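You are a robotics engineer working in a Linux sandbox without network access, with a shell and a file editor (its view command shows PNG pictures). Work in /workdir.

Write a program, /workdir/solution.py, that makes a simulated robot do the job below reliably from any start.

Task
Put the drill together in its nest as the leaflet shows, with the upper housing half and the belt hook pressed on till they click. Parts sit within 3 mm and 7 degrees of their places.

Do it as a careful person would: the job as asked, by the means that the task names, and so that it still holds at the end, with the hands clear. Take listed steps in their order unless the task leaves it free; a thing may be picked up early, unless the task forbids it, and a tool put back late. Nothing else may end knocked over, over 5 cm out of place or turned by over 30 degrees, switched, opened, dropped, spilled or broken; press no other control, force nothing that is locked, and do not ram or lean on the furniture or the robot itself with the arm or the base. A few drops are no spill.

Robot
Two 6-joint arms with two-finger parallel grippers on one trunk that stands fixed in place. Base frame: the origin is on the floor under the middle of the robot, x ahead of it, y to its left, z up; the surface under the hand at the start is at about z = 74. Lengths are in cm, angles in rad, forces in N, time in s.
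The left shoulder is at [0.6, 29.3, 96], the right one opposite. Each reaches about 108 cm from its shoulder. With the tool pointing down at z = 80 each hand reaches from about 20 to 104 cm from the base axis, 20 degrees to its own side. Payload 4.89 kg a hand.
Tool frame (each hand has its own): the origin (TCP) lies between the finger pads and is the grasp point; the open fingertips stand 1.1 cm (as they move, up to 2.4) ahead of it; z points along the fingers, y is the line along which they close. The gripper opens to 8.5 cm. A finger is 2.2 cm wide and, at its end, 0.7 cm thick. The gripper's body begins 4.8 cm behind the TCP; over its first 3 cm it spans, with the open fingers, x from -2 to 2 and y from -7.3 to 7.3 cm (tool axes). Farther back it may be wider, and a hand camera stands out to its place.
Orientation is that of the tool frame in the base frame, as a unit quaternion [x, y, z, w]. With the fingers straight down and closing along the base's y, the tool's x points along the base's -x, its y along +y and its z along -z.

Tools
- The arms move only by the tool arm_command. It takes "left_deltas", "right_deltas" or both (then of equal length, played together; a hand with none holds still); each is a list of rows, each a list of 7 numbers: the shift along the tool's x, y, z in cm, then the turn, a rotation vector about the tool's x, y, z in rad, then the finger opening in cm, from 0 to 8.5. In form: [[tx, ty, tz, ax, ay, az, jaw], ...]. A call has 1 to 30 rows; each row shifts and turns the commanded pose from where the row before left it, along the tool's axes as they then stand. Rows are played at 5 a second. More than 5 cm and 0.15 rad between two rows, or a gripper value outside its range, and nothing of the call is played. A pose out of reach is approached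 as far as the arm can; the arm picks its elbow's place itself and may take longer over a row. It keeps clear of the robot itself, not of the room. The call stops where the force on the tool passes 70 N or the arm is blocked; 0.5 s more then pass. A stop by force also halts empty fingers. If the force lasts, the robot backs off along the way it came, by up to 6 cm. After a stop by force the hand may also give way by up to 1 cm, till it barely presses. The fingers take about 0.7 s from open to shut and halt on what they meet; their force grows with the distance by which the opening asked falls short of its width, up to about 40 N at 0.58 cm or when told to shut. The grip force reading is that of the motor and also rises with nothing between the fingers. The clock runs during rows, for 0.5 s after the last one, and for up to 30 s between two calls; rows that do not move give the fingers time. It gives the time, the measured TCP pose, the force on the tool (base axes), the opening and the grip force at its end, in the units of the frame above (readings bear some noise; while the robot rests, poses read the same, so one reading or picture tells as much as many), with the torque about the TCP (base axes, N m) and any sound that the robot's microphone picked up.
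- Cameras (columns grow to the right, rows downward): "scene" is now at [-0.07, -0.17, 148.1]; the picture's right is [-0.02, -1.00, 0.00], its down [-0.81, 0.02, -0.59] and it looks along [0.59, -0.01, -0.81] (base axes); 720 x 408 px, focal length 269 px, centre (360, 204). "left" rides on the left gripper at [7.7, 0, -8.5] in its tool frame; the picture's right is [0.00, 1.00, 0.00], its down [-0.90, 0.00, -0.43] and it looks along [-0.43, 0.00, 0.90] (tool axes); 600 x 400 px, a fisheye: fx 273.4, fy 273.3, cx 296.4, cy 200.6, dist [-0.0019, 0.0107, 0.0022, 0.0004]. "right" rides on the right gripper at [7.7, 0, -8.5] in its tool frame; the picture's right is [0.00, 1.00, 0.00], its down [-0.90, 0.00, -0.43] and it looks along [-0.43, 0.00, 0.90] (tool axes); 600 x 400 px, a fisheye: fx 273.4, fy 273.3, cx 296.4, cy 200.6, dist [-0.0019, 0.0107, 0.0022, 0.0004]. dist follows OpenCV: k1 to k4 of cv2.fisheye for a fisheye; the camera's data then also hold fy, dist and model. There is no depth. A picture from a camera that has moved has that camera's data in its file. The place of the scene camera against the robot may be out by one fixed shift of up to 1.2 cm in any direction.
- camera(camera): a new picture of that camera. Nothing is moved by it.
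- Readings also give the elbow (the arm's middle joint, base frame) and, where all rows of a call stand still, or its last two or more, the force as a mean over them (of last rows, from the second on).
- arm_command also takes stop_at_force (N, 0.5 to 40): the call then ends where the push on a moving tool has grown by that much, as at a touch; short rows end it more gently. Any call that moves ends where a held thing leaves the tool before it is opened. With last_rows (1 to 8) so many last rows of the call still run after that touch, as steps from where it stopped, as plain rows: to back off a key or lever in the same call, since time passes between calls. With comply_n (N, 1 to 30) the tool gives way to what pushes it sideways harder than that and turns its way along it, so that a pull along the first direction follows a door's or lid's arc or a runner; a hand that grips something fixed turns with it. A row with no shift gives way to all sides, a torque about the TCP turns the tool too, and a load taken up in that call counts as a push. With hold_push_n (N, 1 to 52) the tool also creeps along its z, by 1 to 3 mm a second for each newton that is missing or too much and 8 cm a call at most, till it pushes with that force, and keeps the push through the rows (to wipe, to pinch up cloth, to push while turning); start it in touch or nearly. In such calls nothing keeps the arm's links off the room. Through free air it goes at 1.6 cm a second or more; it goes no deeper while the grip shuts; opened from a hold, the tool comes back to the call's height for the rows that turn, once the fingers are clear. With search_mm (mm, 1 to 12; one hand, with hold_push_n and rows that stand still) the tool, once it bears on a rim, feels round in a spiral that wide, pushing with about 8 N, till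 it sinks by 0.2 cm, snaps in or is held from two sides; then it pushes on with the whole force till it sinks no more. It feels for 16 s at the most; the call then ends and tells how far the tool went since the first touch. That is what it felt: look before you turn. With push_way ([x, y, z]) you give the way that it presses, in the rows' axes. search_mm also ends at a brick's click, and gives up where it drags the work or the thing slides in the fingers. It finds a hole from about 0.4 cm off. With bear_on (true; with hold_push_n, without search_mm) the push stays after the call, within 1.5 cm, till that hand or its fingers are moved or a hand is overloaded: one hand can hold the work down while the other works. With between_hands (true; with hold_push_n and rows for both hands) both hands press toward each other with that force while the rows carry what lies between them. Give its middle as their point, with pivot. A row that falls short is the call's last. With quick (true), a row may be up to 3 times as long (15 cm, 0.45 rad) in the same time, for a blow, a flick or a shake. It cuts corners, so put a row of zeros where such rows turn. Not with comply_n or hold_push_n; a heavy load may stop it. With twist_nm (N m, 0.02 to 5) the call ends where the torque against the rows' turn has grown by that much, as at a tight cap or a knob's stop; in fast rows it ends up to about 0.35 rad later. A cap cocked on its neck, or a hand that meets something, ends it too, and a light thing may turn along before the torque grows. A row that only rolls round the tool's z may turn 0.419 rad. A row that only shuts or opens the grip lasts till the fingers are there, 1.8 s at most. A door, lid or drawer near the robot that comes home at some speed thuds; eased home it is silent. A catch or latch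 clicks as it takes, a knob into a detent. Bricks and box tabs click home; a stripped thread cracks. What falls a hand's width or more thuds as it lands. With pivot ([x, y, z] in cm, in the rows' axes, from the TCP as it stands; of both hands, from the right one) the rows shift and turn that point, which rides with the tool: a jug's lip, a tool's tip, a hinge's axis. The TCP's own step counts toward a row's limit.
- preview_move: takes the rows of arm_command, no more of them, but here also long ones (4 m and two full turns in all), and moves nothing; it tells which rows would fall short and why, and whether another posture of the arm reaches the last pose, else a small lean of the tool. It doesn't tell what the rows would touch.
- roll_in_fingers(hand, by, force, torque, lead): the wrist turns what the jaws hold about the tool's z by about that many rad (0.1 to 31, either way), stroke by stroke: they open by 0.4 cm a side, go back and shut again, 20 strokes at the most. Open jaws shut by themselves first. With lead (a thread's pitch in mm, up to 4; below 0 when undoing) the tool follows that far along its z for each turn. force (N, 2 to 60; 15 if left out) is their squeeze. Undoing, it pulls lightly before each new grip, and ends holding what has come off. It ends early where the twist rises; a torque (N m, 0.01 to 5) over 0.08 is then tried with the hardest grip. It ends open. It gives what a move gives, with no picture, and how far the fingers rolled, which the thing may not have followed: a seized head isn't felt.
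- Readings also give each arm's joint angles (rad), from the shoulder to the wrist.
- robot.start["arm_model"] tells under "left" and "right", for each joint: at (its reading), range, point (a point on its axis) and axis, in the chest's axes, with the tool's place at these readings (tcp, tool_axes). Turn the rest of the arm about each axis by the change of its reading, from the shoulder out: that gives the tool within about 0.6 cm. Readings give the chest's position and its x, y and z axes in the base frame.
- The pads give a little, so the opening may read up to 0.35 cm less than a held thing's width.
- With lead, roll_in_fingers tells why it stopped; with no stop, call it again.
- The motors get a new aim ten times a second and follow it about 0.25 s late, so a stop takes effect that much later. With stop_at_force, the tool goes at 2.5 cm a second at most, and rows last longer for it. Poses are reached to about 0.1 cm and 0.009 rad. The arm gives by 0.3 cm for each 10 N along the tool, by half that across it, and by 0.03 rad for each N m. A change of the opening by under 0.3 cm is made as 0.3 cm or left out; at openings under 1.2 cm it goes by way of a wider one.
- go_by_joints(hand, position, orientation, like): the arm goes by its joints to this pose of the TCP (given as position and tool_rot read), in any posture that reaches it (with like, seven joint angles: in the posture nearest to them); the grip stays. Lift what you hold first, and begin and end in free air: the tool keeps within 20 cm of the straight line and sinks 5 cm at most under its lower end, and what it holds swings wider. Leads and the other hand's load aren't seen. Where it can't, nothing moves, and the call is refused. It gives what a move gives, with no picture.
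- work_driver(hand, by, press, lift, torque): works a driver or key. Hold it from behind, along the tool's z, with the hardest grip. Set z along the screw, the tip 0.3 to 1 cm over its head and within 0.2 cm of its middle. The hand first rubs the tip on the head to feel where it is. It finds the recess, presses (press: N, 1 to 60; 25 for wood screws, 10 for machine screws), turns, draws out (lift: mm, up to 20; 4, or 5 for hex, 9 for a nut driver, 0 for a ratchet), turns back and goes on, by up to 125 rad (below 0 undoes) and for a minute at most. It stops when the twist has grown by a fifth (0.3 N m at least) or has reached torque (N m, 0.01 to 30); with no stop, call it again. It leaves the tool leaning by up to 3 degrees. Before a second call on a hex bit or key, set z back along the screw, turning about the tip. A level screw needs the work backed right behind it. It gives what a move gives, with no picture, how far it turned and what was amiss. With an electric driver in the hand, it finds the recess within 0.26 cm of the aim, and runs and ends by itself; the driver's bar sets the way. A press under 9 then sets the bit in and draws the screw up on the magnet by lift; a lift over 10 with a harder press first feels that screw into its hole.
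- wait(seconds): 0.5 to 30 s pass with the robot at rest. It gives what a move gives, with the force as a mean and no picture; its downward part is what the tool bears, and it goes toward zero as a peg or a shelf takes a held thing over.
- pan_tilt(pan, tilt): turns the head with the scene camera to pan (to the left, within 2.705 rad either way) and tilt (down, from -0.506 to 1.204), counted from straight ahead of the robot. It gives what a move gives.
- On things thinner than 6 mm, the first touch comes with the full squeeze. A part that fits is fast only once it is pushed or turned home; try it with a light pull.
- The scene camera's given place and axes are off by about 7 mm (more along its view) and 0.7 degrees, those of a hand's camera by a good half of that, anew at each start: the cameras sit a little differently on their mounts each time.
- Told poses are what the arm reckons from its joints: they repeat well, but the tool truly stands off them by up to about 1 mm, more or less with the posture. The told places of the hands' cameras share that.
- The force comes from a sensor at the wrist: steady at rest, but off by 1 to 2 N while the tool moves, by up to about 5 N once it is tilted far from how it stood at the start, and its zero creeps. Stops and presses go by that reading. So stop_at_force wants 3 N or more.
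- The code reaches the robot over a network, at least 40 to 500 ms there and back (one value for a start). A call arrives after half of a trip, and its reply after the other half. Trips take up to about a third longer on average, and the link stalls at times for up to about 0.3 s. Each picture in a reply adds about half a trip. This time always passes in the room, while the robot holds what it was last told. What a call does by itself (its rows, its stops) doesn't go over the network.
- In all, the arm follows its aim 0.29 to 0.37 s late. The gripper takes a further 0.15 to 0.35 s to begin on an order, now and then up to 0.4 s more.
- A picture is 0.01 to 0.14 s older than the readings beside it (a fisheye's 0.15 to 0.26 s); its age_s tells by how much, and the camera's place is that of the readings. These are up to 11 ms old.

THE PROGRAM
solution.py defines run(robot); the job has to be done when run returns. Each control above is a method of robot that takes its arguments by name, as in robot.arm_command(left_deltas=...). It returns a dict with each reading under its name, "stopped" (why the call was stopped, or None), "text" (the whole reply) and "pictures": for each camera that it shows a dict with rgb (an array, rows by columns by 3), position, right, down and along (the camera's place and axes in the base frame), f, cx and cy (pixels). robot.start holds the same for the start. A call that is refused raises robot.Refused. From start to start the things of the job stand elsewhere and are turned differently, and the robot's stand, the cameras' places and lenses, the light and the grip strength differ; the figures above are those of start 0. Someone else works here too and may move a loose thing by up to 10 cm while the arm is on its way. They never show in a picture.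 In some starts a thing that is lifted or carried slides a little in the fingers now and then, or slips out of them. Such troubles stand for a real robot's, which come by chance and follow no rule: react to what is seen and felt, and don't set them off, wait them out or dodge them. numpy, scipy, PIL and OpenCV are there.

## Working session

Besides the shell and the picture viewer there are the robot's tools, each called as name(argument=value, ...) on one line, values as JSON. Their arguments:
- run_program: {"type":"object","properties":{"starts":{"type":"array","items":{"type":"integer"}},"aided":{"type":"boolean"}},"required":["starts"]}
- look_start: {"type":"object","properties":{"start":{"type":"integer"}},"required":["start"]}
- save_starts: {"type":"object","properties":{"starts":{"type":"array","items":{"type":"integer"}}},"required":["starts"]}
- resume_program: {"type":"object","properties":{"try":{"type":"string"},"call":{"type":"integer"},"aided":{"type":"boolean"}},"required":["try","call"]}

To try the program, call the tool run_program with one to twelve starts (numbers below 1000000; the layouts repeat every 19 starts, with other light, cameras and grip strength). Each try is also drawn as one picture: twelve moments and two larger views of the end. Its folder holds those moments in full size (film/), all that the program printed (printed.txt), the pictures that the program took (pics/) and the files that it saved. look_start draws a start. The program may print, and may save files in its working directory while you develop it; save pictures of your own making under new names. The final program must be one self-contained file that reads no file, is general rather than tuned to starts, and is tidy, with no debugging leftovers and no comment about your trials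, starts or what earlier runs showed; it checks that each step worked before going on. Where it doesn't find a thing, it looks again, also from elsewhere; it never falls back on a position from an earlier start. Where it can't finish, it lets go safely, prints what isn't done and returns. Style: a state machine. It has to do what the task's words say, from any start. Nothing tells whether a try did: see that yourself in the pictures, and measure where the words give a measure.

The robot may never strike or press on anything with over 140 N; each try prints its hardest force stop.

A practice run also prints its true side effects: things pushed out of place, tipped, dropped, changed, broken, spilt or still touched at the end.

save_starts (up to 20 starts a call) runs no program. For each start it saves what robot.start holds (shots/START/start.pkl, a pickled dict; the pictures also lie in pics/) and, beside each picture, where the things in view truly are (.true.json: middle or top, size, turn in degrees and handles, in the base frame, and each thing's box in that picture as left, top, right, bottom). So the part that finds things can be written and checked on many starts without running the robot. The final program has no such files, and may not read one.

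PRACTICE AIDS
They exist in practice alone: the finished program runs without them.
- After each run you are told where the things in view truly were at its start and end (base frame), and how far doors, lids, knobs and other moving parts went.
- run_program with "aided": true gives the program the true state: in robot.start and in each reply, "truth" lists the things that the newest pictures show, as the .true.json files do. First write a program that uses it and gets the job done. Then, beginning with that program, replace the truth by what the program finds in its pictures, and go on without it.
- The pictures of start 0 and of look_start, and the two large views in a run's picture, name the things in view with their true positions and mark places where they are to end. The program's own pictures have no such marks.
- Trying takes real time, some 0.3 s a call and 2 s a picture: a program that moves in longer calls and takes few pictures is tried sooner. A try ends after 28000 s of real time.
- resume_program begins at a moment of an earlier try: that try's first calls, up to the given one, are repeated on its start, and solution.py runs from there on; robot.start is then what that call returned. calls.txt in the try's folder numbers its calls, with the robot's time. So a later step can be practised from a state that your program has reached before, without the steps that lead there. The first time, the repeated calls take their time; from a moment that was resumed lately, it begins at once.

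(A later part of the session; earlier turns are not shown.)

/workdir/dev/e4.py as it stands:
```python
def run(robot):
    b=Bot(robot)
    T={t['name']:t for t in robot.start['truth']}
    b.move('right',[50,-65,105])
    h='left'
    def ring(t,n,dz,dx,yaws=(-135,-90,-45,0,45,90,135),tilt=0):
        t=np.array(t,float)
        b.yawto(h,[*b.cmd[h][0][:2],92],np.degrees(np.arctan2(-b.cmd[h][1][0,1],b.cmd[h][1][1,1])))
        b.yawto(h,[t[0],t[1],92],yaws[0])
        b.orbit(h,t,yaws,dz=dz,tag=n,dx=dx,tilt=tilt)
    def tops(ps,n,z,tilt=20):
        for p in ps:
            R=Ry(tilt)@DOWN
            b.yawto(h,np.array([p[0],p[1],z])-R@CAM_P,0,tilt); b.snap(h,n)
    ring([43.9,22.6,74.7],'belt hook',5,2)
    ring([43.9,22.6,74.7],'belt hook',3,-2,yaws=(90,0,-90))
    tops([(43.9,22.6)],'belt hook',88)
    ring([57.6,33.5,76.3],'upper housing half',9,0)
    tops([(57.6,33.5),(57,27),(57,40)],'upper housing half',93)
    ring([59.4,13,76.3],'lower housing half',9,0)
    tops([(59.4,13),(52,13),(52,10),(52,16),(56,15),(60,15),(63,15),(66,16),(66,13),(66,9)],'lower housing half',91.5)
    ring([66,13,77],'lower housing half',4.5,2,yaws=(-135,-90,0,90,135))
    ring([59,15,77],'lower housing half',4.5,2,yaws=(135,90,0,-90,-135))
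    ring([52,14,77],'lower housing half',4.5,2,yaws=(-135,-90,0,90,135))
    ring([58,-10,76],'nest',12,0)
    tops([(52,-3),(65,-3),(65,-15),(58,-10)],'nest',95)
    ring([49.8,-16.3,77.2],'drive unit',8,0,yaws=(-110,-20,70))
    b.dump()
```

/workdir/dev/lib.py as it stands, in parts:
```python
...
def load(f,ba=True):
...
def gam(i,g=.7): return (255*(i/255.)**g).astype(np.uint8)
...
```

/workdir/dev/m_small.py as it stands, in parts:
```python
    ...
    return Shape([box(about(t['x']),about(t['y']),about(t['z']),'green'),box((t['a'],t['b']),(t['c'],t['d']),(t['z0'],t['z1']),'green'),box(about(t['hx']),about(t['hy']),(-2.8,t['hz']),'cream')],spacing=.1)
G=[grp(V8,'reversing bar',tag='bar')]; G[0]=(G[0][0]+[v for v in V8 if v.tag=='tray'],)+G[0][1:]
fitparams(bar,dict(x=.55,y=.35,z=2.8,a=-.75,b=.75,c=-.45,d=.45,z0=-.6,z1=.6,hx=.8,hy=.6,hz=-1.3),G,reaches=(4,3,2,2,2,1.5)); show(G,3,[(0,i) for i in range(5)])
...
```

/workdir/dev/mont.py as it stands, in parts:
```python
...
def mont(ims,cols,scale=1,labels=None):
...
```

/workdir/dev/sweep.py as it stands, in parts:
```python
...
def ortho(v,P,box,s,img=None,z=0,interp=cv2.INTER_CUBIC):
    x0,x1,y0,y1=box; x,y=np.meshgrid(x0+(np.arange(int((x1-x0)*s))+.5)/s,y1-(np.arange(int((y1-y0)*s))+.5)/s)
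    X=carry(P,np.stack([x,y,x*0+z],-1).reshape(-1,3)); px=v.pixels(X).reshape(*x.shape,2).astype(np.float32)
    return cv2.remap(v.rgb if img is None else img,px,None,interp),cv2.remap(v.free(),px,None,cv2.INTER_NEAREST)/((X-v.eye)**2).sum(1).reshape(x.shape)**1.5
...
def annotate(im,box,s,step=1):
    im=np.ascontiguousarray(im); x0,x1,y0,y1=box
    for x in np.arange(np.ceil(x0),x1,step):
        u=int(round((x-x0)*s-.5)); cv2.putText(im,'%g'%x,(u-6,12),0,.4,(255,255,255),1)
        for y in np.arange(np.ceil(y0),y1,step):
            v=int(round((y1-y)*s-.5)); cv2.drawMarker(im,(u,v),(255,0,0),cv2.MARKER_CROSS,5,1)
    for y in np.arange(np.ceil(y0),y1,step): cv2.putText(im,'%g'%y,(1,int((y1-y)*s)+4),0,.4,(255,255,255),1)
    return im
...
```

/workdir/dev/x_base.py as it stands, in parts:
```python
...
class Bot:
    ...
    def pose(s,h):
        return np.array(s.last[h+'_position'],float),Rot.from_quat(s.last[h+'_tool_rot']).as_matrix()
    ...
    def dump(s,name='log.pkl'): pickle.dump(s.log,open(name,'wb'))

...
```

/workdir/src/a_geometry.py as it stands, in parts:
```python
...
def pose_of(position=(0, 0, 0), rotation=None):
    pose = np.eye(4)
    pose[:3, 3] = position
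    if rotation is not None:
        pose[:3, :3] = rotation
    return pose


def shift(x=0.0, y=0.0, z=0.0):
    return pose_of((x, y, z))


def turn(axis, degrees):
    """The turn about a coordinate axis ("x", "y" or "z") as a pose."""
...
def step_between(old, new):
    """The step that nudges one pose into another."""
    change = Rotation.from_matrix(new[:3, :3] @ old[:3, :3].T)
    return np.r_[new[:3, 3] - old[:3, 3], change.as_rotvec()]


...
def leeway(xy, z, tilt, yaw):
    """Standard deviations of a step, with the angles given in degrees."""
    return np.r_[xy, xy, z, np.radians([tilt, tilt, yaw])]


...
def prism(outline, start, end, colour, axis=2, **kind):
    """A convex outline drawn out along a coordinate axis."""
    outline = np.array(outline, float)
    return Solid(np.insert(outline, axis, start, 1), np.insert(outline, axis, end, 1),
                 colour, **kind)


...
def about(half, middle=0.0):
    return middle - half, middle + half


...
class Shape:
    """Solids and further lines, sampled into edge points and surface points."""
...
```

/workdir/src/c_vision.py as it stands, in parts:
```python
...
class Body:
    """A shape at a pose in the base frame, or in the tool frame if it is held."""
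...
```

View /workdir/start0/pics/000_scene.png

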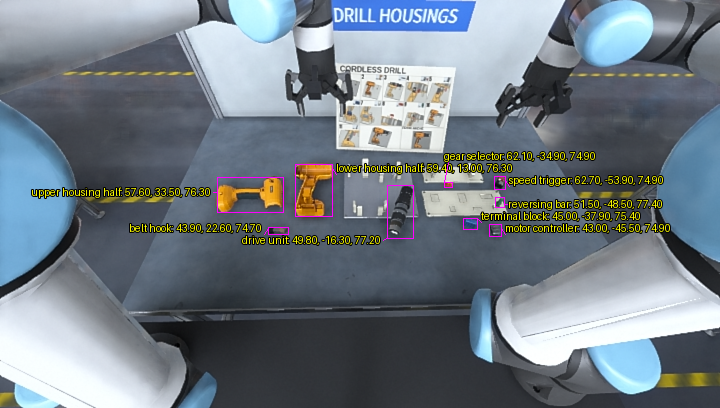

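```bash
cd /workdir; grep -v -E "^   (scene|right|left) " v/survey.txt | sed -e 's/\[[0-9.]*, [0-9.]*, [0-9.]*\] \(-\?[0-9.]*\) \([0-9]*\) \[/ y\1 t\2 [/' -e 's/ housing half//; s/ unit//; s/speed //; s/motor //; s/ block//; s/ module//; s/gear //; s/reversing //; s/belt //' | tr -s ' ' | cut -c1-80 | awk '/^==/{printf "\n%s %s:",$1,$2; next}{printf " %s;",$0}' | sed 's/\.0\b//g' ; cat dev/mont.py dev/sweep.py dev/m_nest.py dev/m_fing.py
```

```text
== 0:  lower [59.4, 13, 76.3] y-90 t0 [74, 78.5] ;  drive [49.8, -16.3, 77.2] y-21 t12 [73.3, 81] ;  trigger [62.7, -53.9, 74.9] y-33 t0 [74, 75.9] ;  controller [43, -45.5, 74.9] y87 t0 [74, 75.8] ;  terminal [45, -37.9, 75.4] y-113 t0 [74, 76.8] ;  lamp [65.2, -15.5, 75.7] y62 t0 [74.8, 76.7] ;  selector [62.1, -34.9, 74.9] y-101 t0 [74, 75.8] ;  bar [51.5, -48.5, 77.4] y-90 t0 [74.6, 80.2] ;  upper [57.6, 33.5, 76.3] y-169 t0 [74, 78.7] ;  hook [43.9, 22.6, 74.7] y-178 t0 [74, 75.4] ;
== 1:  lower [79.4, 28, 76.3] y-90 t0 [74, 78.5] ;  drive [70.6, -3.4, 77.3] y-176 t3 [74.3, 80.3] ;  trigger [84.8, -5.5, 75.7] y128 t0 [74.8, 76.7] ;  controller [69, -11.6, 75.5] y-51 t0 [74.6, 76.4] ;  terminal [81.2, -18.3, 74.6] y69 t90 [74, 75.3] ;  lamp [82, 9.4, 75.7] y35 t0 [74.8, 76.7] ;  selector [77.1, -20.6, 75.1] y-6 t90 [74.6, 75.5] ;  bar [71.5, -33.5, 77.4] y-90 t0 [74.6, 80.2] ;  upper [83.8, 47.6, 76.3] y-119 t0 [74, 78.7] ;  hook [58.6, 16.8, 74.7] y10 t0 [74, 75.4] ;
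== 2:  lower [59.4, 28, 76.3] y-90 t0 [74, 78.5] ;  drive [53.2, 1.1, 77.3] y6 t3 [74.3, 80.3] ;  trigger [41.2, -9.7, 74.9] y0 t0 [74, 75.9] ;  controller [47.3, -30.5, 75.2] y-109 t12 [74, 76.5] ;  terminal [61.3, -16.7, 74.6] y-71 t90 [74, 75.3] ;  lamp [64.9, -34.7, 74.5] y-94 t90 [74, 75.1] ;  selector [81.2, -23.4, 74.9] y10 t0 [74, 75.8] ;  bar [51.5, -33.5, 77.4] y-90 t0 [74.6, 80.2] ;  upper [65.1, 54.3, 76.3] y141 t0 [74, 78.7] ;  hook [47.9, 47.6, 74.7] y113 t0 [74, 75.4] ;  leaflet [82.4, 5.4, 87.3] y-87 t0 [74, 100.5] ;
== 3:  lower [74.4, 28, 76.3] y-90 t0 [74, 78.5] ;  drive [71.3, -6.3, 77.3] y88 t3 [74.2, 80.3] ;  trigger [55.1, -0.4, 74.9] y-175 t0 [74, 75.9] ;  controller [53.7, -14.5, 74.9] y-100 t0 [74, 75.8] ;  terminal [86.9, -8.6, 75.4] y-138 t0 [74, 76.8] ;  lamp [85.4, -18.5, 75.5] y64 t0 [74.6, 76.5] ;  selector [64.3, -12, 75.5] y-174 t0 [74.6, 76.4] ;  bar [66.5, -33.5, 77.4] y-90 t0 [74.6, 80.2] ;  upper [71.2, 52.8, 76.3] y-75 t0 [74, 78.7] ;  hook [88.6, 13.3, 74.7] y-20 t0 [74, 75.4] ;
== 4:  lower [73.9, 13.9, 75.9] y-88 t3 [73.2, 78.6] ;  drive [64.4, -11.1, 76.7] y154 t5 [73.4, 80] ;  trigger [66.7, -31.4, 75.1] y128 t12 [73.6, 76.6] ;  controller [80.3, -4.9, 75.7] y105 t0 [74.8, 76.6] ;  terminal [71.2, -51.6, 75.4] y-163 t0 [74, 76.8] ;  lamp [79.1, 3.6, 75.7] y-37 t0 [74.8, 76.7] ;  selector [88.2, -32, 75.5] y-162 t0 [74.6, 76.4] ;  bar [71.5, -43.5, 77.4] y-90 t0 [74.6, 80.2] ;  upper [92.4, 40.8, 76.3] y5 t0 [74, 78.7] ;  hook [88.1, 24.9, 74.7] y88 t0 [74, 75.4] ;
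== 5:  lower [63.8, 18.8, 76.2] y-177 t1 [73.8, 78.6] ;  drive [87, -27.8, 77.6] y-90 t1 [75, 80.2] ;  trigger [60, -37.8, 74.9] y-16 t0 [74, 75.9] ;  controller [87.7, -4.9, 75.7] y-127 t0 [74.8, 76.6] ;  terminal [47.9, -18, 75.4] y-30 t0 [74, 76.8] ;  lamp [82.6, -43.6, 74.9] y34 t0 [74, 75.9] ;  selector [76.2, -11.9, 75.7] y131 t0 [74.8, 76.6] ;  bar [71.5, -38.5, 77.4] y-90 t0 [74.6, 80.2] ;  upper [85.9, 43.2, 76.3] y13 t0 [74, 78.7] ;  hook [64.3, 4, 74.7] y-61 t0 [74, 75.4] ;
== 6:  lower [59.4, 3, 76.3] y-90 t0 [74, 78.5] ;  drive [73.7, -65.8, 76.5] y-142 t149 [72.5, 80.4] ;  trigger [46.2, -11.3, 75.3] y135 t20 [73.6, 76.9] ;  controller [47.8, -55.9, 75.2] y8 t25 [74, 76.4] ;  terminal [55.9, -23.9, 76.2] y-126 t0 [74.8, 77.6] ;  lamp [69.9, -18, 75.7] y88 t0 [74.8, 76.7] ;  selector [60.9, -31.6, 75.7] y-40 t0 [74.8, 76.6] ;  bar [51.5, -58.5, 77.4] y-90 t0 [74.6, 80.2] ;  upper [51.8, 28.7, 76.3] y176 t0 [74, 78.7] ;  hook [73.7, -10.4, 74.7] y165 t0 [74, 75.4] ;  leaflet [88, -14.5, 87.3] y-90 t0 [74, 100.5] ;
== 7:  lower [63.8, 18.7, 76.3] y-86 t8 [72.8, 79.8] ;  drive [77, -22.8, 77.6] y-90 t1 [75, 80.2] ;  trigger [72.5, 0, 75.7] y38 t0 [74.8, 76.7] ;  controller [68.8, 6.9, 75.7] y-22 t0 [74.8, 76.6] ;  terminal [60.5, -39.3, 74.6] y-27 t90 [74, 75.3] ;  lamp [64.1, 7.9, 75.7] y-54 t0 [74.8, 76.7] ;  selector [49.2, -16.6, 74.9] y-160 t0 [74, 75.8] ;  bar [61.5, -33.5, 77.4] y-90 t0 [74.6, 80.2] ;  upper [67.4, 54.2, 76.3] y-84 t0 [74, 78.7] ;  hook [59.2, 32.1, 74.7] y155 t0 [74, 75.4] ;  leaflet [98.3, 14.9, 87.3] y-93 t0 [74, 100.5] ;
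== 8:  lower [74.4, 28, 76.3] y-90 t0 [74, 78.5] ;  drive [91.2, -22.8, 76.5] y0 t1 [73.8, 79.2] ;  trigger [52, -3.3, 74.9] y59 t0 [74, 75.9] ;  controller [57.5, -1.6, 74.9] y-13 t0 [74, 75.8] ;  terminal [88.4, -11.3, 75.4] y-103 t0 [74, 76.8] ;  lamp [95.3, -17.8, 74.9] y136 t0 [74, 75.9] ;  selector [68.4, -16.6, 75.5] y-176 t0 [74.6, 76.4] ;  bar [66.5, -33.5, 77.4] y-90 t0 [74.6, 80.2] ;  upper [63, 52.3, 76.3] y-151 t0 [74, 78.7] ;  hook [59.2, 6.8, 74.7] y59 t0 [74, 75.4] ;
== 9:  lower [62.7, 24.6, 76.2] y-93 t1 [73.9, 78.6] ;  drive [66.6, -9.2, 76.5] y170 t71 [72.8, 80.2] ;  trigger [71.2, -24.3, 75.5] y50 t0 [74.6, 76.5] ;  controller [47.3, 9, 74.9] y-169 t0 [74, 75.8] ;  terminal [44.5, -23.8, 75.4] y-168 t0 [74, 76.8] ;  lamp [61.5, 7.4, 75.7] y-171 t0 [74.8, 76.7] ;  selector [45, 2.8, 74.5] y-2 t130 [73.6, 75.5] ;  bar [56.5, -33.5, 77.4] y-90 t0 [74.6, 80.2] ;  upper [74, 42.2, 76.3] y-95 t0 [74, 78.7] ;  hook [43.1, 30.8, 74.7] y-92 t0 [74, 75.4] ;  leaflet [90.5, -2.3, 87.3] y-95 t0 [74, 100.5] ;
== 10:  lower [79.2, 16.6, 76.4] y130 t2 [73.8, 78.9] ;  drive [58.6, -7.2, 76.6] y-15 t4 [73.4, 79.8] ;  trigger [82.8, -23.2, 75.5] y12 t0 [74.6, 76.5] ;  controller [76.6, -5.6, 75.7] y-80 t0 [74.8, 76.6] ;  terminal [46.1, -36.1, 75.4] y-94 t0 [74, 76.8] ;  selector [91, -24.6, 74.9] y96 t0 [74, 75.8] ;  bar [66.5, -38.5, 77.4] y-90 t0 [74.6, 80.2] ;  upper [59.9, 39.8, 76.3] y-63 t0 [74, 78.7] ;  hook [76.2, 35.6, 74.7] y131 t0 [74, 75.4] ;
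== 11:  lower [65.2, 13.2, 76.1] y-64 t5 [72.8, 79.3] ;  drive [72.1, -26.4, 77] y-8 t11 [73.6, 80.5] ;  trigger [59.7, -14.4, 74.9] y100 t0 [74, 75.9] ;  controller [70.4, -1.2, 75.7] y10 t0 [74.8, 76.6] ;  terminal [57.1, -27.4, 75.4] y130 t0 [74, 76.8] ;  lamp [58.1, -8, 74.9] y-148 t0 [74, 75.9] ;  selector [86.3, -6.1, 75.7] y41 t0 [74.8, 76.6] ;  bar [66.5, -38.5, 77.4] y-90 t0 [74.6, 80.2] ;  upper [74.1, 37.3, 76.3] y-89 t0 [74, 78.7] ;  hook [75.5, 47.7, 74.7] y-64 t0 [74, 75.4] ;
== 12:  lower [55.6, 16, 75.9] y-60 t3 [73.2, 78.6] ;  drive [47.4, -13.9, 76.5] y88 t86 [73.3, 79.7] ;  trigger [62.8, -49.1, 74.9] y-35 t0 [74, 75.9] ;  controller [71.8, -5.3, 75.7] y56 t0 [74.8, 76.6] ;  terminal [78.3, -26.1, 76] y-51 t0 [74.6, 77.4] ;  lamp [57, -34.6, 74.7] y83 t90 [74, 75.4] ;  bar [61.5, -38.5, 77.4] y-90 t0 [74.6, 80.2] ;  upper [58.7, 39.8, 76.3] y90 t0 [74, 78.7] ;  hook [72.6, 29.3, 74.7] y11 t0 [74, 75.4] ;
== 13:  lower [64.4, 18, 76.3] y-90 t0 [74, 78.5] ;  drive [64.5, -15.3, 77.3] y-36 t16 [73.7, 80.9] ;  trigger [78.8, 2.2, 75.3] y-84 t90 [74, 76.7] ;  controller [52.2, -12.1, 75.4] y99 t18 [74, 76.8] ;  terminal [60, -45.6, 76] y-82 t0 [74.6, 77.4] ;  lamp [68.3, -2.8, 75.7] y-124 t0 [74.8, 76.7] ;  selector [41.2, -37, 74.9] y177 t0 [74, 75.8] ;  bar [56.5, -43.5, 77.4] y-90 t0 [74.6, 80.2] ;  upper [48.6, 37.9, 76.3] y138 t0 [74, 78.7] ;  hook [42.8, 11.3, 74.7] y143 t0 [74, 75.4] ;  leaflet [94, -11.3, 87.3] y-97 t0 [74, 100.5] ;
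== 14:  lower [63.1, 28.3, 75.9] y-88 t3 [73.2, 78.6] ;  drive [62.1, -7.2, 77.2] y14 t6 [73.6, 80.8] ;  trigger [61, 7.5, 75.7] y155 t0 [74.8, 76.7] ;  controller [46.9, -2.2, 75.4] y-117 t16 [74, 76.8] ;  terminal [36.7, -15.2, 75.4] y60 t0 [74, 76.8] ;  lamp [58.4, -31.6, 75.5] y60 t0 [74.6, 76.5] ;  selector [44, -23.2, 74.9] y32 t0 [74, 75.8] ;  bar [51.5, -33.5, 77.4] y-90 t0 [74.6, 80.2] ;  upper [52.4, 48.4, 76.3] y-91 t0 [74, 78.7] ;  hook [40.8, 30.5, 74.7] y96 t0 [74, 75.4] ;
== 15:  lower [62.1, 17.4, 75.9] y90 t5 [72.8, 79.1] ;  drive [64.8, -15.6, 76.9] y32 t0 [74.2, 79.5] ;  trigger [50.5, -20.1, 75.5] y100 t0 [74.6, 76.5] ;  controller [45.7, -3.5, 75] y-28 t90 [74, 76] ;  terminal [49.9, -44.6, 74.6] y139 t90 [74, 75.3] ;  lamp [65.4, -2.3, 75.7] y35 t0 [74.8, 76.7] ;  selector [67.5, -30.8, 75.5] y120 t0 [74.6, 76.4] ;  bar [51.5, -38.5, 77.4] y-90 t0 [74.6, 80.2] ;  upper [69.3, 37.8, 76.3] y-99 t0 [74, 78.7] ;  hook [47.9, 28.5, 74.7] y152 t0 [74, 75.4] ;
== 16:  lower [51, 29.2, 75.9] y23 t3 [73.2, 78.6] ;  drive [52.5, -4, 76.6] y156 t0 [73.9, 79.2] ;  trigger [71.6, -23.8, 75.3] y9 t11 [74, 76.6] ;  controller [53.8, -34.4, 74.9] y169 t0 [74, 75.8] ;  terminal [74.1, -2.6, 76.2] y168 t0 [74.8, 77.6] ;  lamp [69.6, 0.9, 75.7] y116 t0 [74.8, 76.7] ;  selector [59.1, -45.5, 74.9] y-141 t0 [74, 75.8] ;  bar [61.5, -38.5, 77.4] y-90 t0 [74.6, 80.2] ;  upper [76.7, 44.6, 76.3] y102 t0 [74, 78.7] ;  hook [55.5, 10, 74.7] y159 t0 [74, 75.4] ;
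== 17:  lower [45.4, 19.9, 75.9] y132 t3 [73.2, 78.6] ;  drive [46.9, -21.2, 76.5] y-105 t3 [73.5, 79.5] ;  trigger [66.6, -42.4, 74.9] y58 t0 [74, 75.9] ;  controller [79.4, 13.5, 74.9] y-139 t0 [74, 75.8] ;  terminal [58.9, -36.7, 76] y-176 t0 [74.6, 77.4] ;  lamp [77.1, -37.3, 74.9] y-162 t0 [74, 75.9] ;  selector [51.7, 1, 74.5] y82 t90 [74, 74.9] ;  bar [56.5, -33.5, 77.4] y-90 t0 [74.6, 80.2] ;  upper [73.2, 43.9, 76.3] y60 t0 [74, 78.7] ;  hook [49.6, 42.3, 74.7] y-170 t0 [74, 75.4] ;
== 18:  lower [54.4, 13.2, 76.1] y-109 t6 [72.8, 79.4] ;  drive [62.3, -51.6, 76.5] y-168 t14 [73, 80] ;  trigger [65.9, -24.5, 75.1] y-176 t5 [74, 76.2] ;  controller [79.9, -42.2, 74.9] y-168 t0 [74, 75.8] ;  terminal [46.4, -36.4, 75.4] y-140 t0 [74, 76.8] ;  lamp [47, 0.8, 74.9] y51 t0 [74, 75.9] ;  selector [57.7, -20.2, 75.5] y37 t0 [74.6, 76.4] ;  bar [56.5, -43.5, 77.4] y-90 t0 [74.6, 80.2] ;  upper [63.8, 42.4, 76.3] y45 t0 [74, 78.7] ;  hook [70.4, 10.2, 74.7] y-22 t0 [74, 75.4] ;  leaflet [93.8, -2.2, 87.3] y-86 t0 [74, 100.5] ;import cv2,numpy as np,sys
def mont(ims,cols,scale=1,labels=None):
    ims=[cv2.resize(i,None,fx=scale,fy=scale,interpolation=cv2.INTER_CUBIC if scale>1 else cv2.INTER_AREA) if scale!=1 else i.copy() for i in ims]
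    H=max(i.shape[0] for i in ims);W=max(i.shape[1] for i in ims)
    rows=-(-len(ims)//cols); o=np.zeros((rows*H,cols*W,3),np.uint8)
    for k,i in enumerate(ims):
        if i.ndim==2: i=np.dstack([i]*3)
        if labels: i=np.ascontiguousarray(i); cv2.putText(i,str(labels[k]),(3,14),0,.45,(0,255,255),1)
        o[k//cols*H:k//cols*H+i.shape[0],k%cols*W:k%cols*W+i.shape[1]]=i
    return o
if __name__=='__main__':
    out,cols,sc=sys.argv[1],int(sys.argv[2]),float(sys.argv[3])
    cv2.imwrite(out,mont([cv2.imread(f) for f in sys.argv[4:]],cols,sc,[f.split('/')[-1][:-4] for f in sys.argv[4:]]))
from lib import *
def ortho(v,P,box,s,img=None,z=0,interp=cv2.INTER_CUBIC):
    x0,x1,y0,y1=box; x,y=np.meshgrid(x0+(np.arange(int((x1-x0)*s))+.5)/s,y1-(np.arange(int((y1-y0)*s))+.5)/s)
    X=carry(P,np.stack([x,y,x*0+z],-1).reshape(-1,3)); px=v.pixels(X).reshape(*x.shape,2).astype(np.float32)
    return cv2.remap(v.rgb if img is None else img,px,None,interp),cv2.remap(v.free(),px,None,cv2.INTER_NEAREST)/((X-v.eye)**2).sum(1).reshape(x.shape)**1.5
def sweep(V,P,box,zs,s,win=2.):
    sc=[];ims=[]
    for z in zs:
        A,W=map(lambda a:np.array(a,np.float32),zip(*[ortho(v,P,box,s,v.remembered('sq',lambda:cv2.GaussianBlur(np.sqrt(v.rgb.astype(np.float32)),(0,0),.5)),z) for v in V])); g=A.sum(-1)
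        gx=np.gradient(g,axis=2);gy=np.gradient(g,axis=1); n=np.sqrt(gx**2+gy**2+(6/s)**2); gx/=n;gy/=n
        w=W.sum(0)+1e-12; sc.append(cv2.GaussianBlur(np.hypot((gx*W).sum(0)/w,(gy*W).sum(0)/w)**2,(0,0),win)); ims.append((((A*W[...,None]).sum(0)/w[...,None])**2).clip(0,255).astype(np.uint8)[...,::-1])
    return np.array(sc),np.array(ims)
def annotate(im,box,s,step=1):
    im=np.ascontiguousarray(im); x0,x1,y0,y1=box
    for x in np.arange(np.ceil(x0),x1,step):
        u=int(round((x-x0)*s-.5)); cv2.putText(im,'%g'%x,(u-6,12),0,.4,(255,255,255),1)
        for y in np.arange(np.ceil(y0),y1,step):
            v=int(round((y1-y)*s-.5)); cv2.drawMarker(im,(u,v),(255,0,0),cv2.MARKER_CROSS,5,1)
    for y in np.arange(np.ceil(y0),y1,step): cv2.putText(im,'%g'%y,(1,int((y1-y)*s)+4),0,.4,(255,255,255),1)
    return im
def depthview(sc,zs,thr=.25):
    z=np.array(zs)[sc.argmax(0)]; col=cv2.applyColorMap(((z-zs[0])/(zs[-1]-zs[0])*255).astype(np.uint8),cv2.COLORMAP_TURBO)
    col[sc.max(0)<thr]=0
    bar=cv2.applyColorMap(np.tile(np.linspace(0,255,col.shape[1]).astype(np.uint8),(22,1)),cv2.COLORMAP_TURBO)
    for t in np.linspace(0,1,11)[:-1]: cv2.putText(bar,'%.1f'%(zs[0]+t*(zs[-1]-zs[0])),(int(t*col.shape[1]),15),0,.4,(255,255,255),1)
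    col[-22:]=bar
    return col,z
from lib import *
def post(axis,face,sign,mid,half,t):
    o=[(face,t['z0']),(face,t['zc']),(face+sign*t['ch'],t['zt']),(face+sign*t['th'],t['zt']),(face+sign*t['th'],t['z0'])]
    return prism(o,mid-half,mid+half,'cream',axis=axis)
def make(t):
    S=[box((t['x0'],t['x1']),(t['y0'],t['y1']),(0,t['z0']),'metal')]
    S+=[post(1,t['a'],-1,t['am'],t['ah'],t),post(1,t['b'],1,t['bm'],t['bh'],t),post(1,t['c'],-1,t['cm'],t['chh'],t),
        post(0,t['d'],-1,t['dm'],t['dh'],t),post(0,t['d'],-1,t['em'],t['eh'],t),post(0,t['f'],1,t['fm'],t['fh'],t),post(0,t['g'],-1,t['gm'],t['gh'],t)]
    S+=[box((t['p0'],t['p1']),(t['p2'],t['p3']),(t['z0'],t['pz']),'cream'),box((t['q0'],t['q1']),(t['q2'],t['q3']),(t['z0'],t['qz']),'cream')]
    S+=[box((t['s0'],t['s1']),(t['s2'],t['s3']),(t['z0'],t['sz']),'cream'),box((t['s0'],t['s1']),(t['s4'],t['s5']),(t['z0'],t['sz']),'cream'),box((t['s0'],t['s1']),(t['s3'],t['s4']),(t['z0'],2.6),'cream',shown=False)]
    S+=[box((t['t0'],t['t1']),(t['t2'],t['t3']),(0,t['tz']),'cream'),box((t['u0'],t['u1']),(t['u2'],t['u3']),(0,t['tz']),'cream')]
    return Shape(S,spacing=.3,patch=3)
th=dict(x0=-9.15,x1=15.2,y0=-11.3,y1=12.3,z0=.8,zc=4.4,zt=4.95,ch=.35,th=.75,a=-5.3,am=-8.55,ah=.75,b=3.75,bm=-8.55,bh=.75,c=-7.15,cm=7.35,chh=1.05,d=-9.85,dm=-4.1,dh=.7,em=2.55,eh=.7,f=10.45,fm=-1.6,fh=1,g=4.45,gm=3.85,gh=.6,
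 p0=-2.6,p1=-.6,p2=6.,p3=8.7,pz=1.3,q0=3.55,q1=4.15,q2=6.15,q3=8.5,qz=1.6,s0=9.85,s1=11.05,s2=4.3,s3=5.2,s4=9.45,s5=10.4,sz=4.3,t0=18,t1=45,t2=-10.7,t3=-.3,tz=.6,u0=19.7,u1=41.3,u2=3.9,u3=11.1)
V8=[v for v in load('007_start8') if v.tag not in('grip','self')]; V0=load('006_start0'); V2=[v for v in load('005_start2') if v.tag!='leaf']
G=[(V8,Body(None,shift(74.4,8,74)@turn('z',-90)),leeway(.3,.001,.01,.3),[]),(V0[21:],Body(None,shift(59.4,-7,74)@turn('z',-90)),leeway(.3,.001,.01,.3),[]),(V2,Body(None,shift(59.4,8,74)@turn('z',-90)),leeway(.3,.001,.01,.3),[])]
M=[V8[0].mount,V0[0].mount,V2[0].mount]
th=fitparams(make,th,G,mounts=M,reaches=(4,3,2,2,1.5),fixed=('t0','t3'))
for f,m in zip(('007_start8','006_start0','005_start2'),M): pickle.dump(m.pose,open(f'runs/{f}/mount.pkl','wb'))
cv2.imwrite('v/a.png',mont([overlay(V8[i],[G[0][1]],1.5) for i in (1,7,13,21)],2))
th=fitparams(make,th,G,mounts=M,reaches=(2,1.5,1.5),fixed=('t0','t3'),lens=True)
from lib import *
V8=load('007_start8'); V0=load('006_start0'); V2=[v for v in load('005_start2') if v.tag!='leaf']
def mk(w):
  def make(t):
    S=[]
    for s in (-1,1):
        S+=[box(about(t['hx']),sorted((s*t['half'],s*(t['half']+t['th']))),(t['tip']-t['len'],t['tip']),'black')]
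    return Shape(S+[type('x',(),{})] [:0]+[ (setattr(x,'shown',False) or x) for x in hand_solids(w) if len(x.corners) and x.corners[:,0].max()>1.2],spacing=.1,patch=3)
  return make
ims=[]
for V in (V8[:40:2],V0[::3],V2[::2]):
    b=Body(None,np.eye(4),held=True); w=V[0].opening
    print(w,finger_reach(w)); fitparams(mk(w),dict(hx=1.1,half=w/2,th=.7,tip=finger_reach(w),len=3.75),[(V,b,leeway(.1,.001,.01,.01),[])],mask=lambda v:v.lit(),reaches=(6,4,3,2,2,1.5))
    ims.append(overlay(V[3],[b],3,mask=V[3].lit(),g=.5)[600:,300:1500])
for v in V8:
    if v.tag=='self':
        w=v.l['w']=[u for u in V8 if u.tag=='grip'][[u for u in V8 if u.tag=='self'].index(v)+1].l['ow']; v.opening=w
        b=Body(None,np.eye(4),held=True); print(w,finger_reach(w))
        fitparams(mk(w),dict(hx=1.1,half=w/2,th=.7,tip=finger_reach(w),len=3.75),[([v],b,leeway(.001,.001,.01,.01),[])],mask=lambda v:v.lit(),reaches=(6,4,3,2,2,1.5),fixed=('hx',))
        if 1<w<3: ims.append(overlay(v,[b],3,mask=v.lit(),g=.5)[600:,300:1500])
cv2.imwrite('v/a.png',mont(ims,2,.75))
```

```bash
cd /workdir; python dev/mont.py v/a.png 4 0.8 $(for s in 0 1 2 3 4 5 6 7 9 10 11 12 13 15 16 18; do ls shots/$s/pics/*right.png | head -1; done)
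```

```text
(no output)
```

View /workdir/v/a.png

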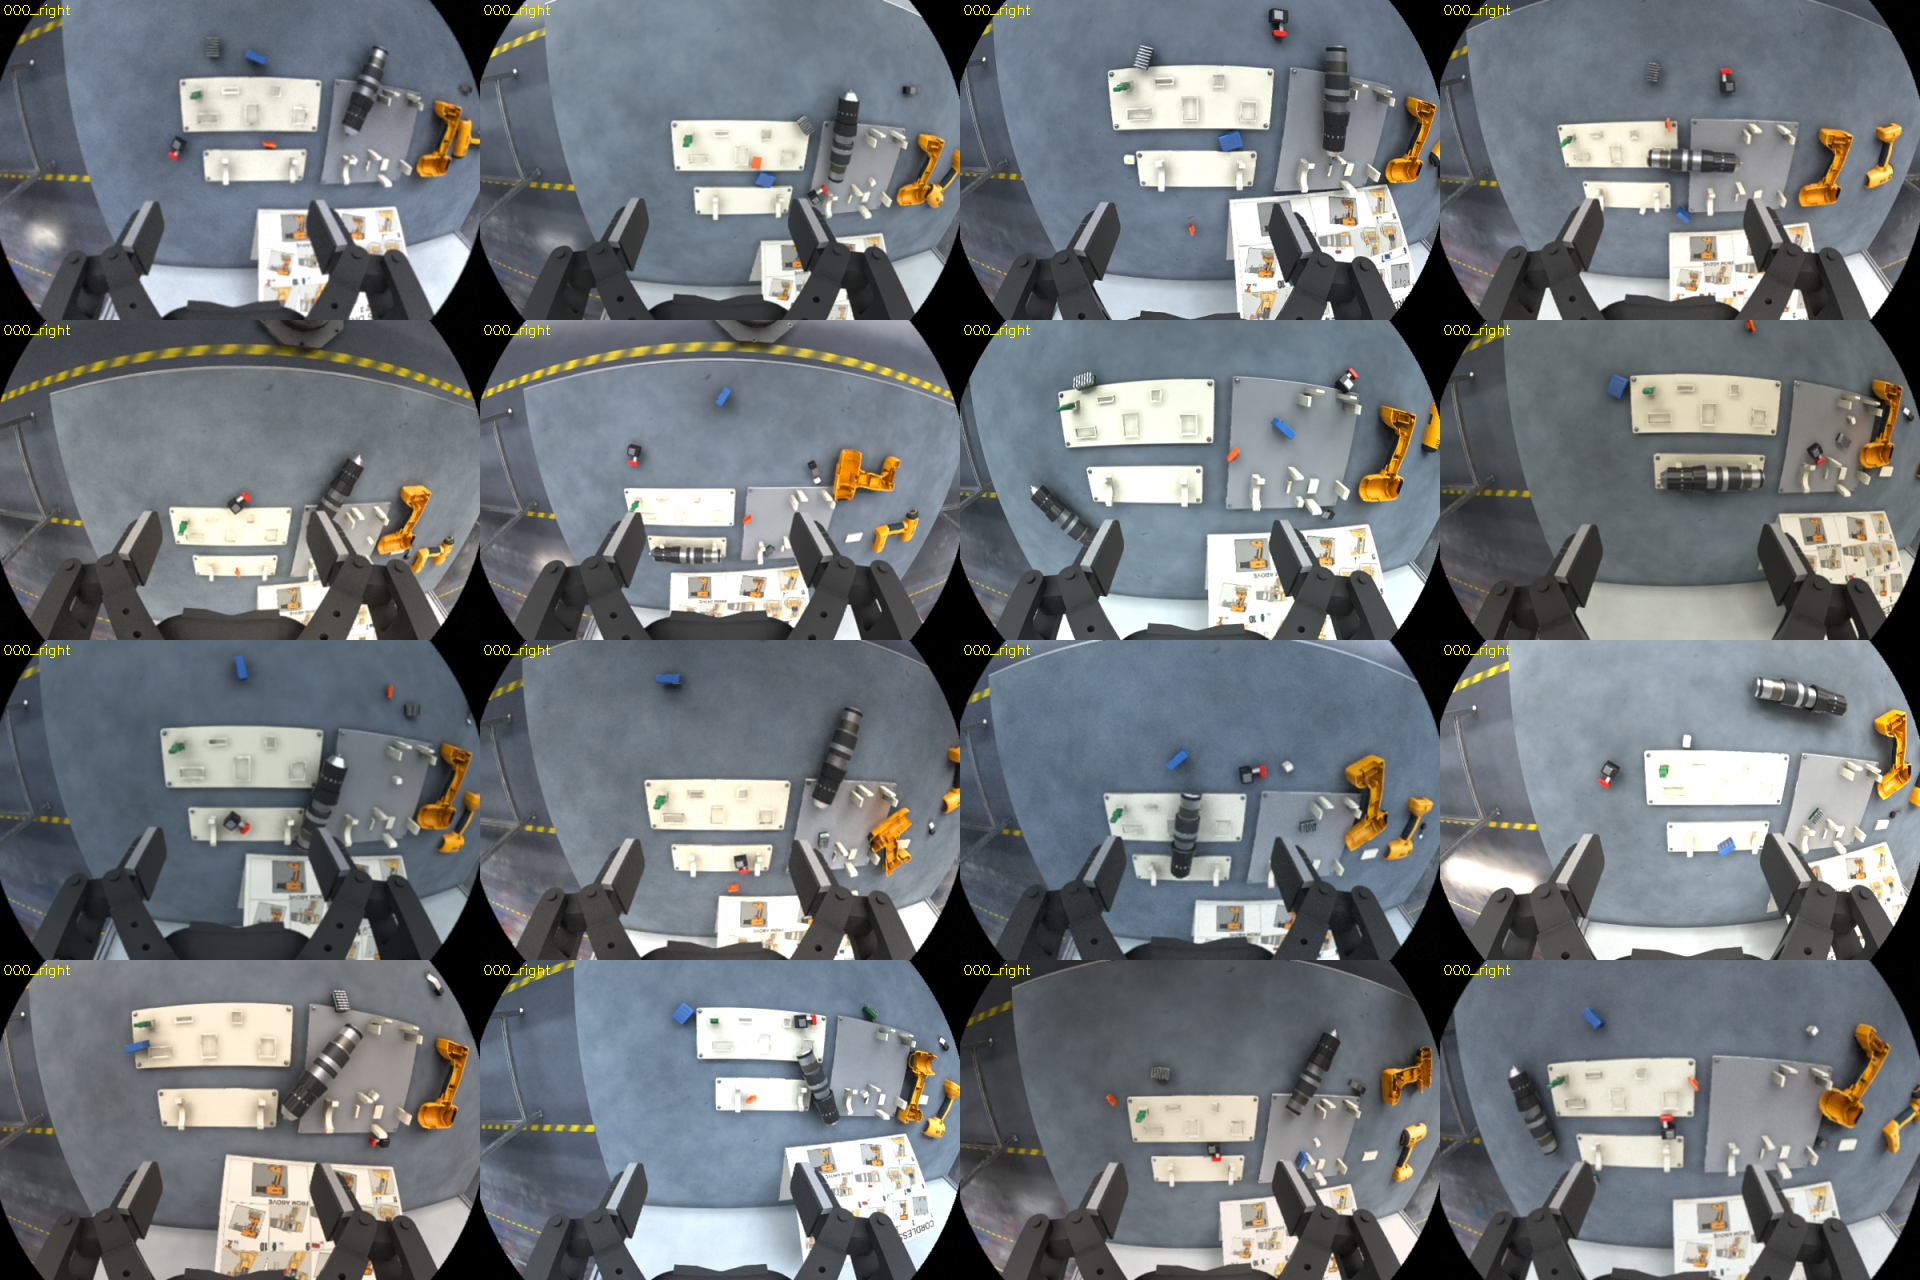

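```bash
cd /workdir; cat > dev/t1.py <<'E'
from lib import *
for f in ('007_start6','007_start12','007_start8','006_start0','005_start2'):
    V=load(f); print(f,[(t,sum(v.tag==t for v in V)) for t in dict.fromkeys(v.tag for v in V)])
V6=load('007_start6');V12=load('007_start12')
ims=[]
for V in (V6,V12):
    vs=[v for v in V if v.tag=='drive unit' or v.tag=='drive']
    for v in vs[:6]: ims.append(gam(v.rgb)[...,::-1])
cv2.imwrite('v/a.png',mont(ims,3,1))
E
python dev/t1.py
```

```text
007_start6 [('drive unit', 14), ('lamp module', 4), ('gear selector', 4), ('terminal block', 4)]
007_start12 [('drive unit', 14), ('terminal block', 4)]
007_start8 [('nest', 19), ('tray', 13), ('cradle', 10), ('bar', 5), ('grip', 9), ('self', 8)]
006_start0 [('belt hook', 11), ('upper housing half', 10), ('lower housing half', 32), ('nest', 11), ('drive unit', 3)]
005_start2 [('leaf', 13), ('speed trigger', 8), ('motor controller', 8), ('terminal block', 8), ('lamp module', 8), ('gear selector', 8), ('reversing bar', 8)]
```

View /workdir/v/a.png

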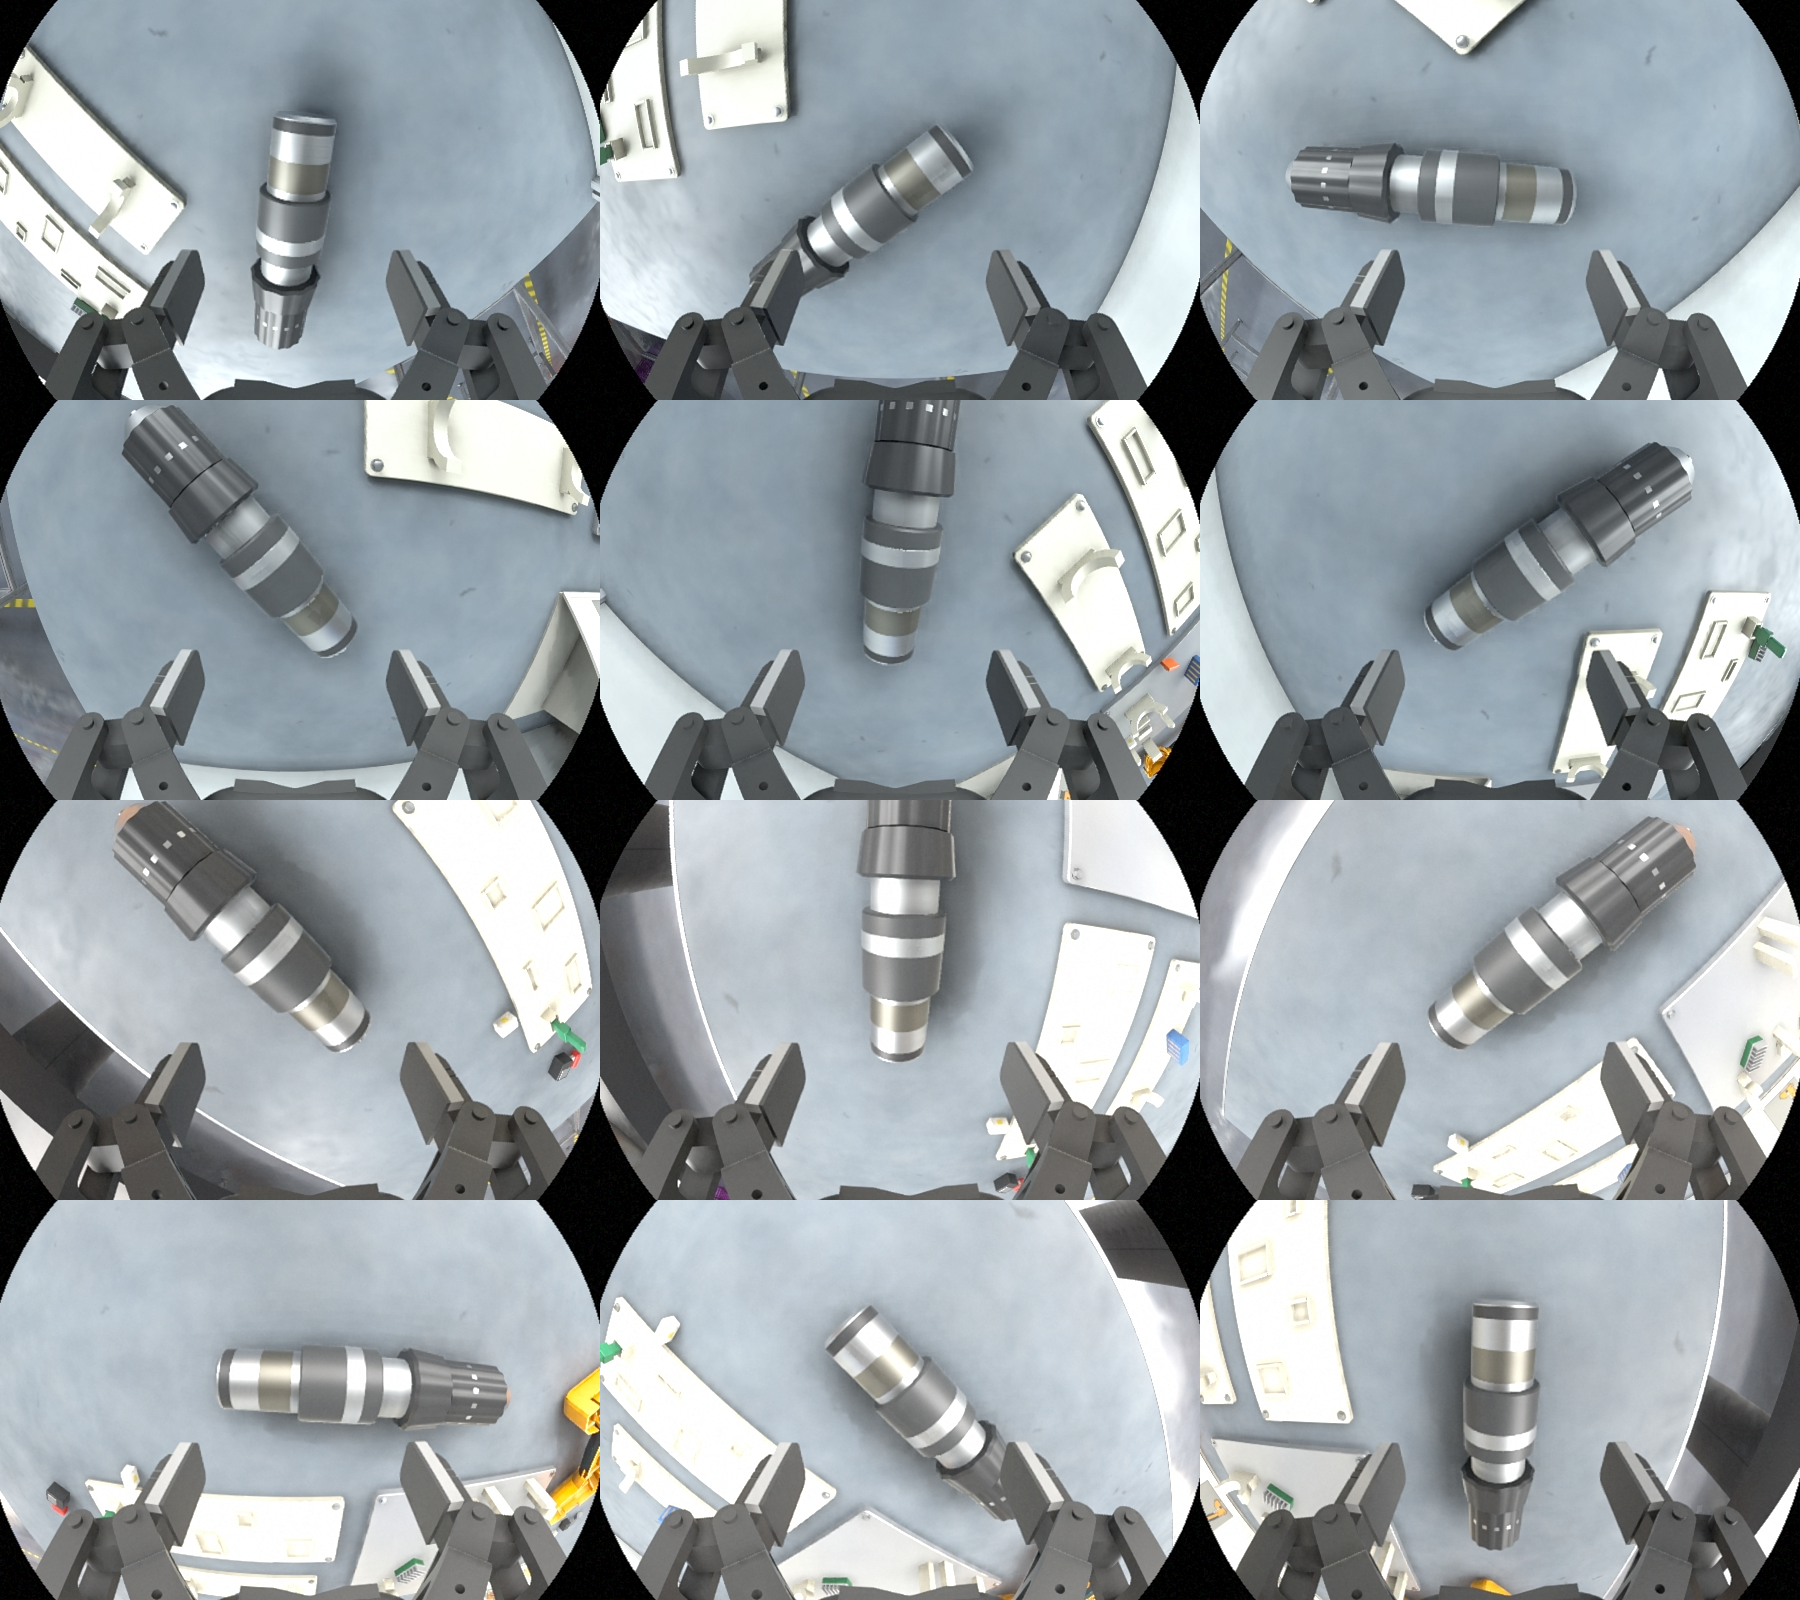

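```bash
cd /workdir; cat > src/b_models.py <<'E'
# ----------------------------------------------------------------------------
# Models of the hand, the fixtures and the parts.
# ----------------------------------------------------------------------------

def finger_reach(opening):
    """How far the fingertips stand ahead of the TCP; they swing out as they close."""
    return np.sqrt(5.715 ** 2 - (opening / 2 - 0.6) ** 2) - 3.28


def hand_solids(opening):
    half, tip = opening / 2, finger_reach(opening)
    solids = [prism([(-3.4, -12), (-4.2, -7.5), (-2.2, -4.7), (2.2, -4.7), (4.2, -7.5), (3.4, -12)],
                    -2.1, 2.1, "black", axis=0)]
    for s in (-1, 1):
        solids += [
            box(about(1.1), sorted((s * half, s * (half + 0.7))), (tip - 3.75, tip), "black"),
            prism([(s * (half + 0.7), tip - 0.5), (s * (half + 1.35), tip - 0.7),
                   (s * (half + 1.5), tip - 3.75), (s * (half + 0.7), tip - 3.75)], -0.8, 0.8, "black", axis=0),
            prism([(s * (half + 0.2), tip - 3.7), (s * (half + 1.4), tip - 3.4), (s * 2.2, -7.2),
                   (s * 0.7, -7.2)], -2, 2, "black", axis=0),
            prism([(s * (half + 1.0), tip - 3.7), (s * (half + 3.0), tip - 3.8), (s * 7.0, -8),
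                   (s * 5.2, -8)], -1.6, 1.6, "black", axis=0)]
    return solids


def post(axis, face, side, middle, half):
    """A post of the nest: its chamfered face stands at `face`, its back towards `side`."""
    outline = [(face, 0.7), (face, 4.57), (face + 0.4 * side, 5.18),
               (face + 0.81 * side, 5.18), (face + 0.81 * side, 0.7)]
    return prism(outline, *about(half, middle), "cream", axis=axis)


def fixture_shape():
    solids = [box((-9.2, 15.19), (-11.29, 12.32), (0, 0.7), "metal"),
              box((18, 44.96), (-10.68, -0.3), (0, 0.52), "cream"),
              box((19.69, 41.27), (3.92, 11.1), (0, 0.52), "cream"),
              post(1, -5.27, -1, -8.52, 0.75), post(1, 3.66, 1, -8.52, 0.75),
              post(1, -7.08, -1, 7.33, 1.0), post(0, -9.74, -1, -4.1, 0.7),
              post(0, -9.74, -1, 2.49, 0.7), post(0, 10.4, 1, -1.61, 1.0),
              post(0, 4.43, -1, 3.79, 0.61),
              box((-2.61, -0.62), (5.91, 8.7), (0.7, 1.42), "cream"),
              box((3.48, 4.09), (6.15, 8.5), (0.7, 1.69), "cream")]
    return Shape(solids, spacing=0.4, patch=1.0)
E
cat > dev/t1.py <<'E'
from lib import *
from sweep import *
FX=fixture_shape(); ims=[]
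for f,bar in (('007_start6',(51.5,-58.5)),('007_start12',(61.5,-38.5))):
    V=load(f); V[0].mount.pose=np.eye(4); b=Body(FX,shift(bar[0]+7.92,bar[1]+41.48,74)@turn('z',-90))
    fit(V,[b],[leeway(.15,.001,.01,.2)],reaches=(12,10,8,6,4,3,2,2,1.5),mounts=[V[0].mount])
    print(b.position,V[0].mount.pose[:3,3],np.degrees(step_between(np.eye(4),V[0].mount.pose)[3:]))
    pickle.dump(V[0].mount.pose,open(f'runs/{f}/mount.pkl','wb'))
    t=V[0].truth['drive unit']; print(t)
    P=pose_of(t['centre'])@turn('z',t['yaw']); bx=(-11,11,-3.5,3.5)
    for i in (2,6) if f=='007_start6' else (3,7):
        ims.append(annotate(gam(ortho(V[i],P,bx,40)[0])[...,::-1],bx,40))
cv2.imwrite('v/a.png',mont(ims,2,1))
E
python dev/t1.py
```

```text
[ 59.348 -17.134  74.   ] [ 0.085 -0.172  0.283] [-0.104 -0.004  0.081]
{'name': 'drive unit', 'centre': [73.7, -65.8, 76.5], 'size': [19.4, 5.1, 5.1], 'yaw': -142.0, 'tilt': 149, 'foot_top_z': [72.5, 80.4]}
[69.406  2.91  74.   ] [-0.217  0.285  1.171] [-0.096 -0.182  0.086]
{'name': 'drive unit', 'centre': [47.4, -13.9, 76.5], 'size': [19.4, 5.1, 5.1], 'yaw': 88.0, 'tilt': 86, 'foot_top_z': [73.3, 79.7]}
```

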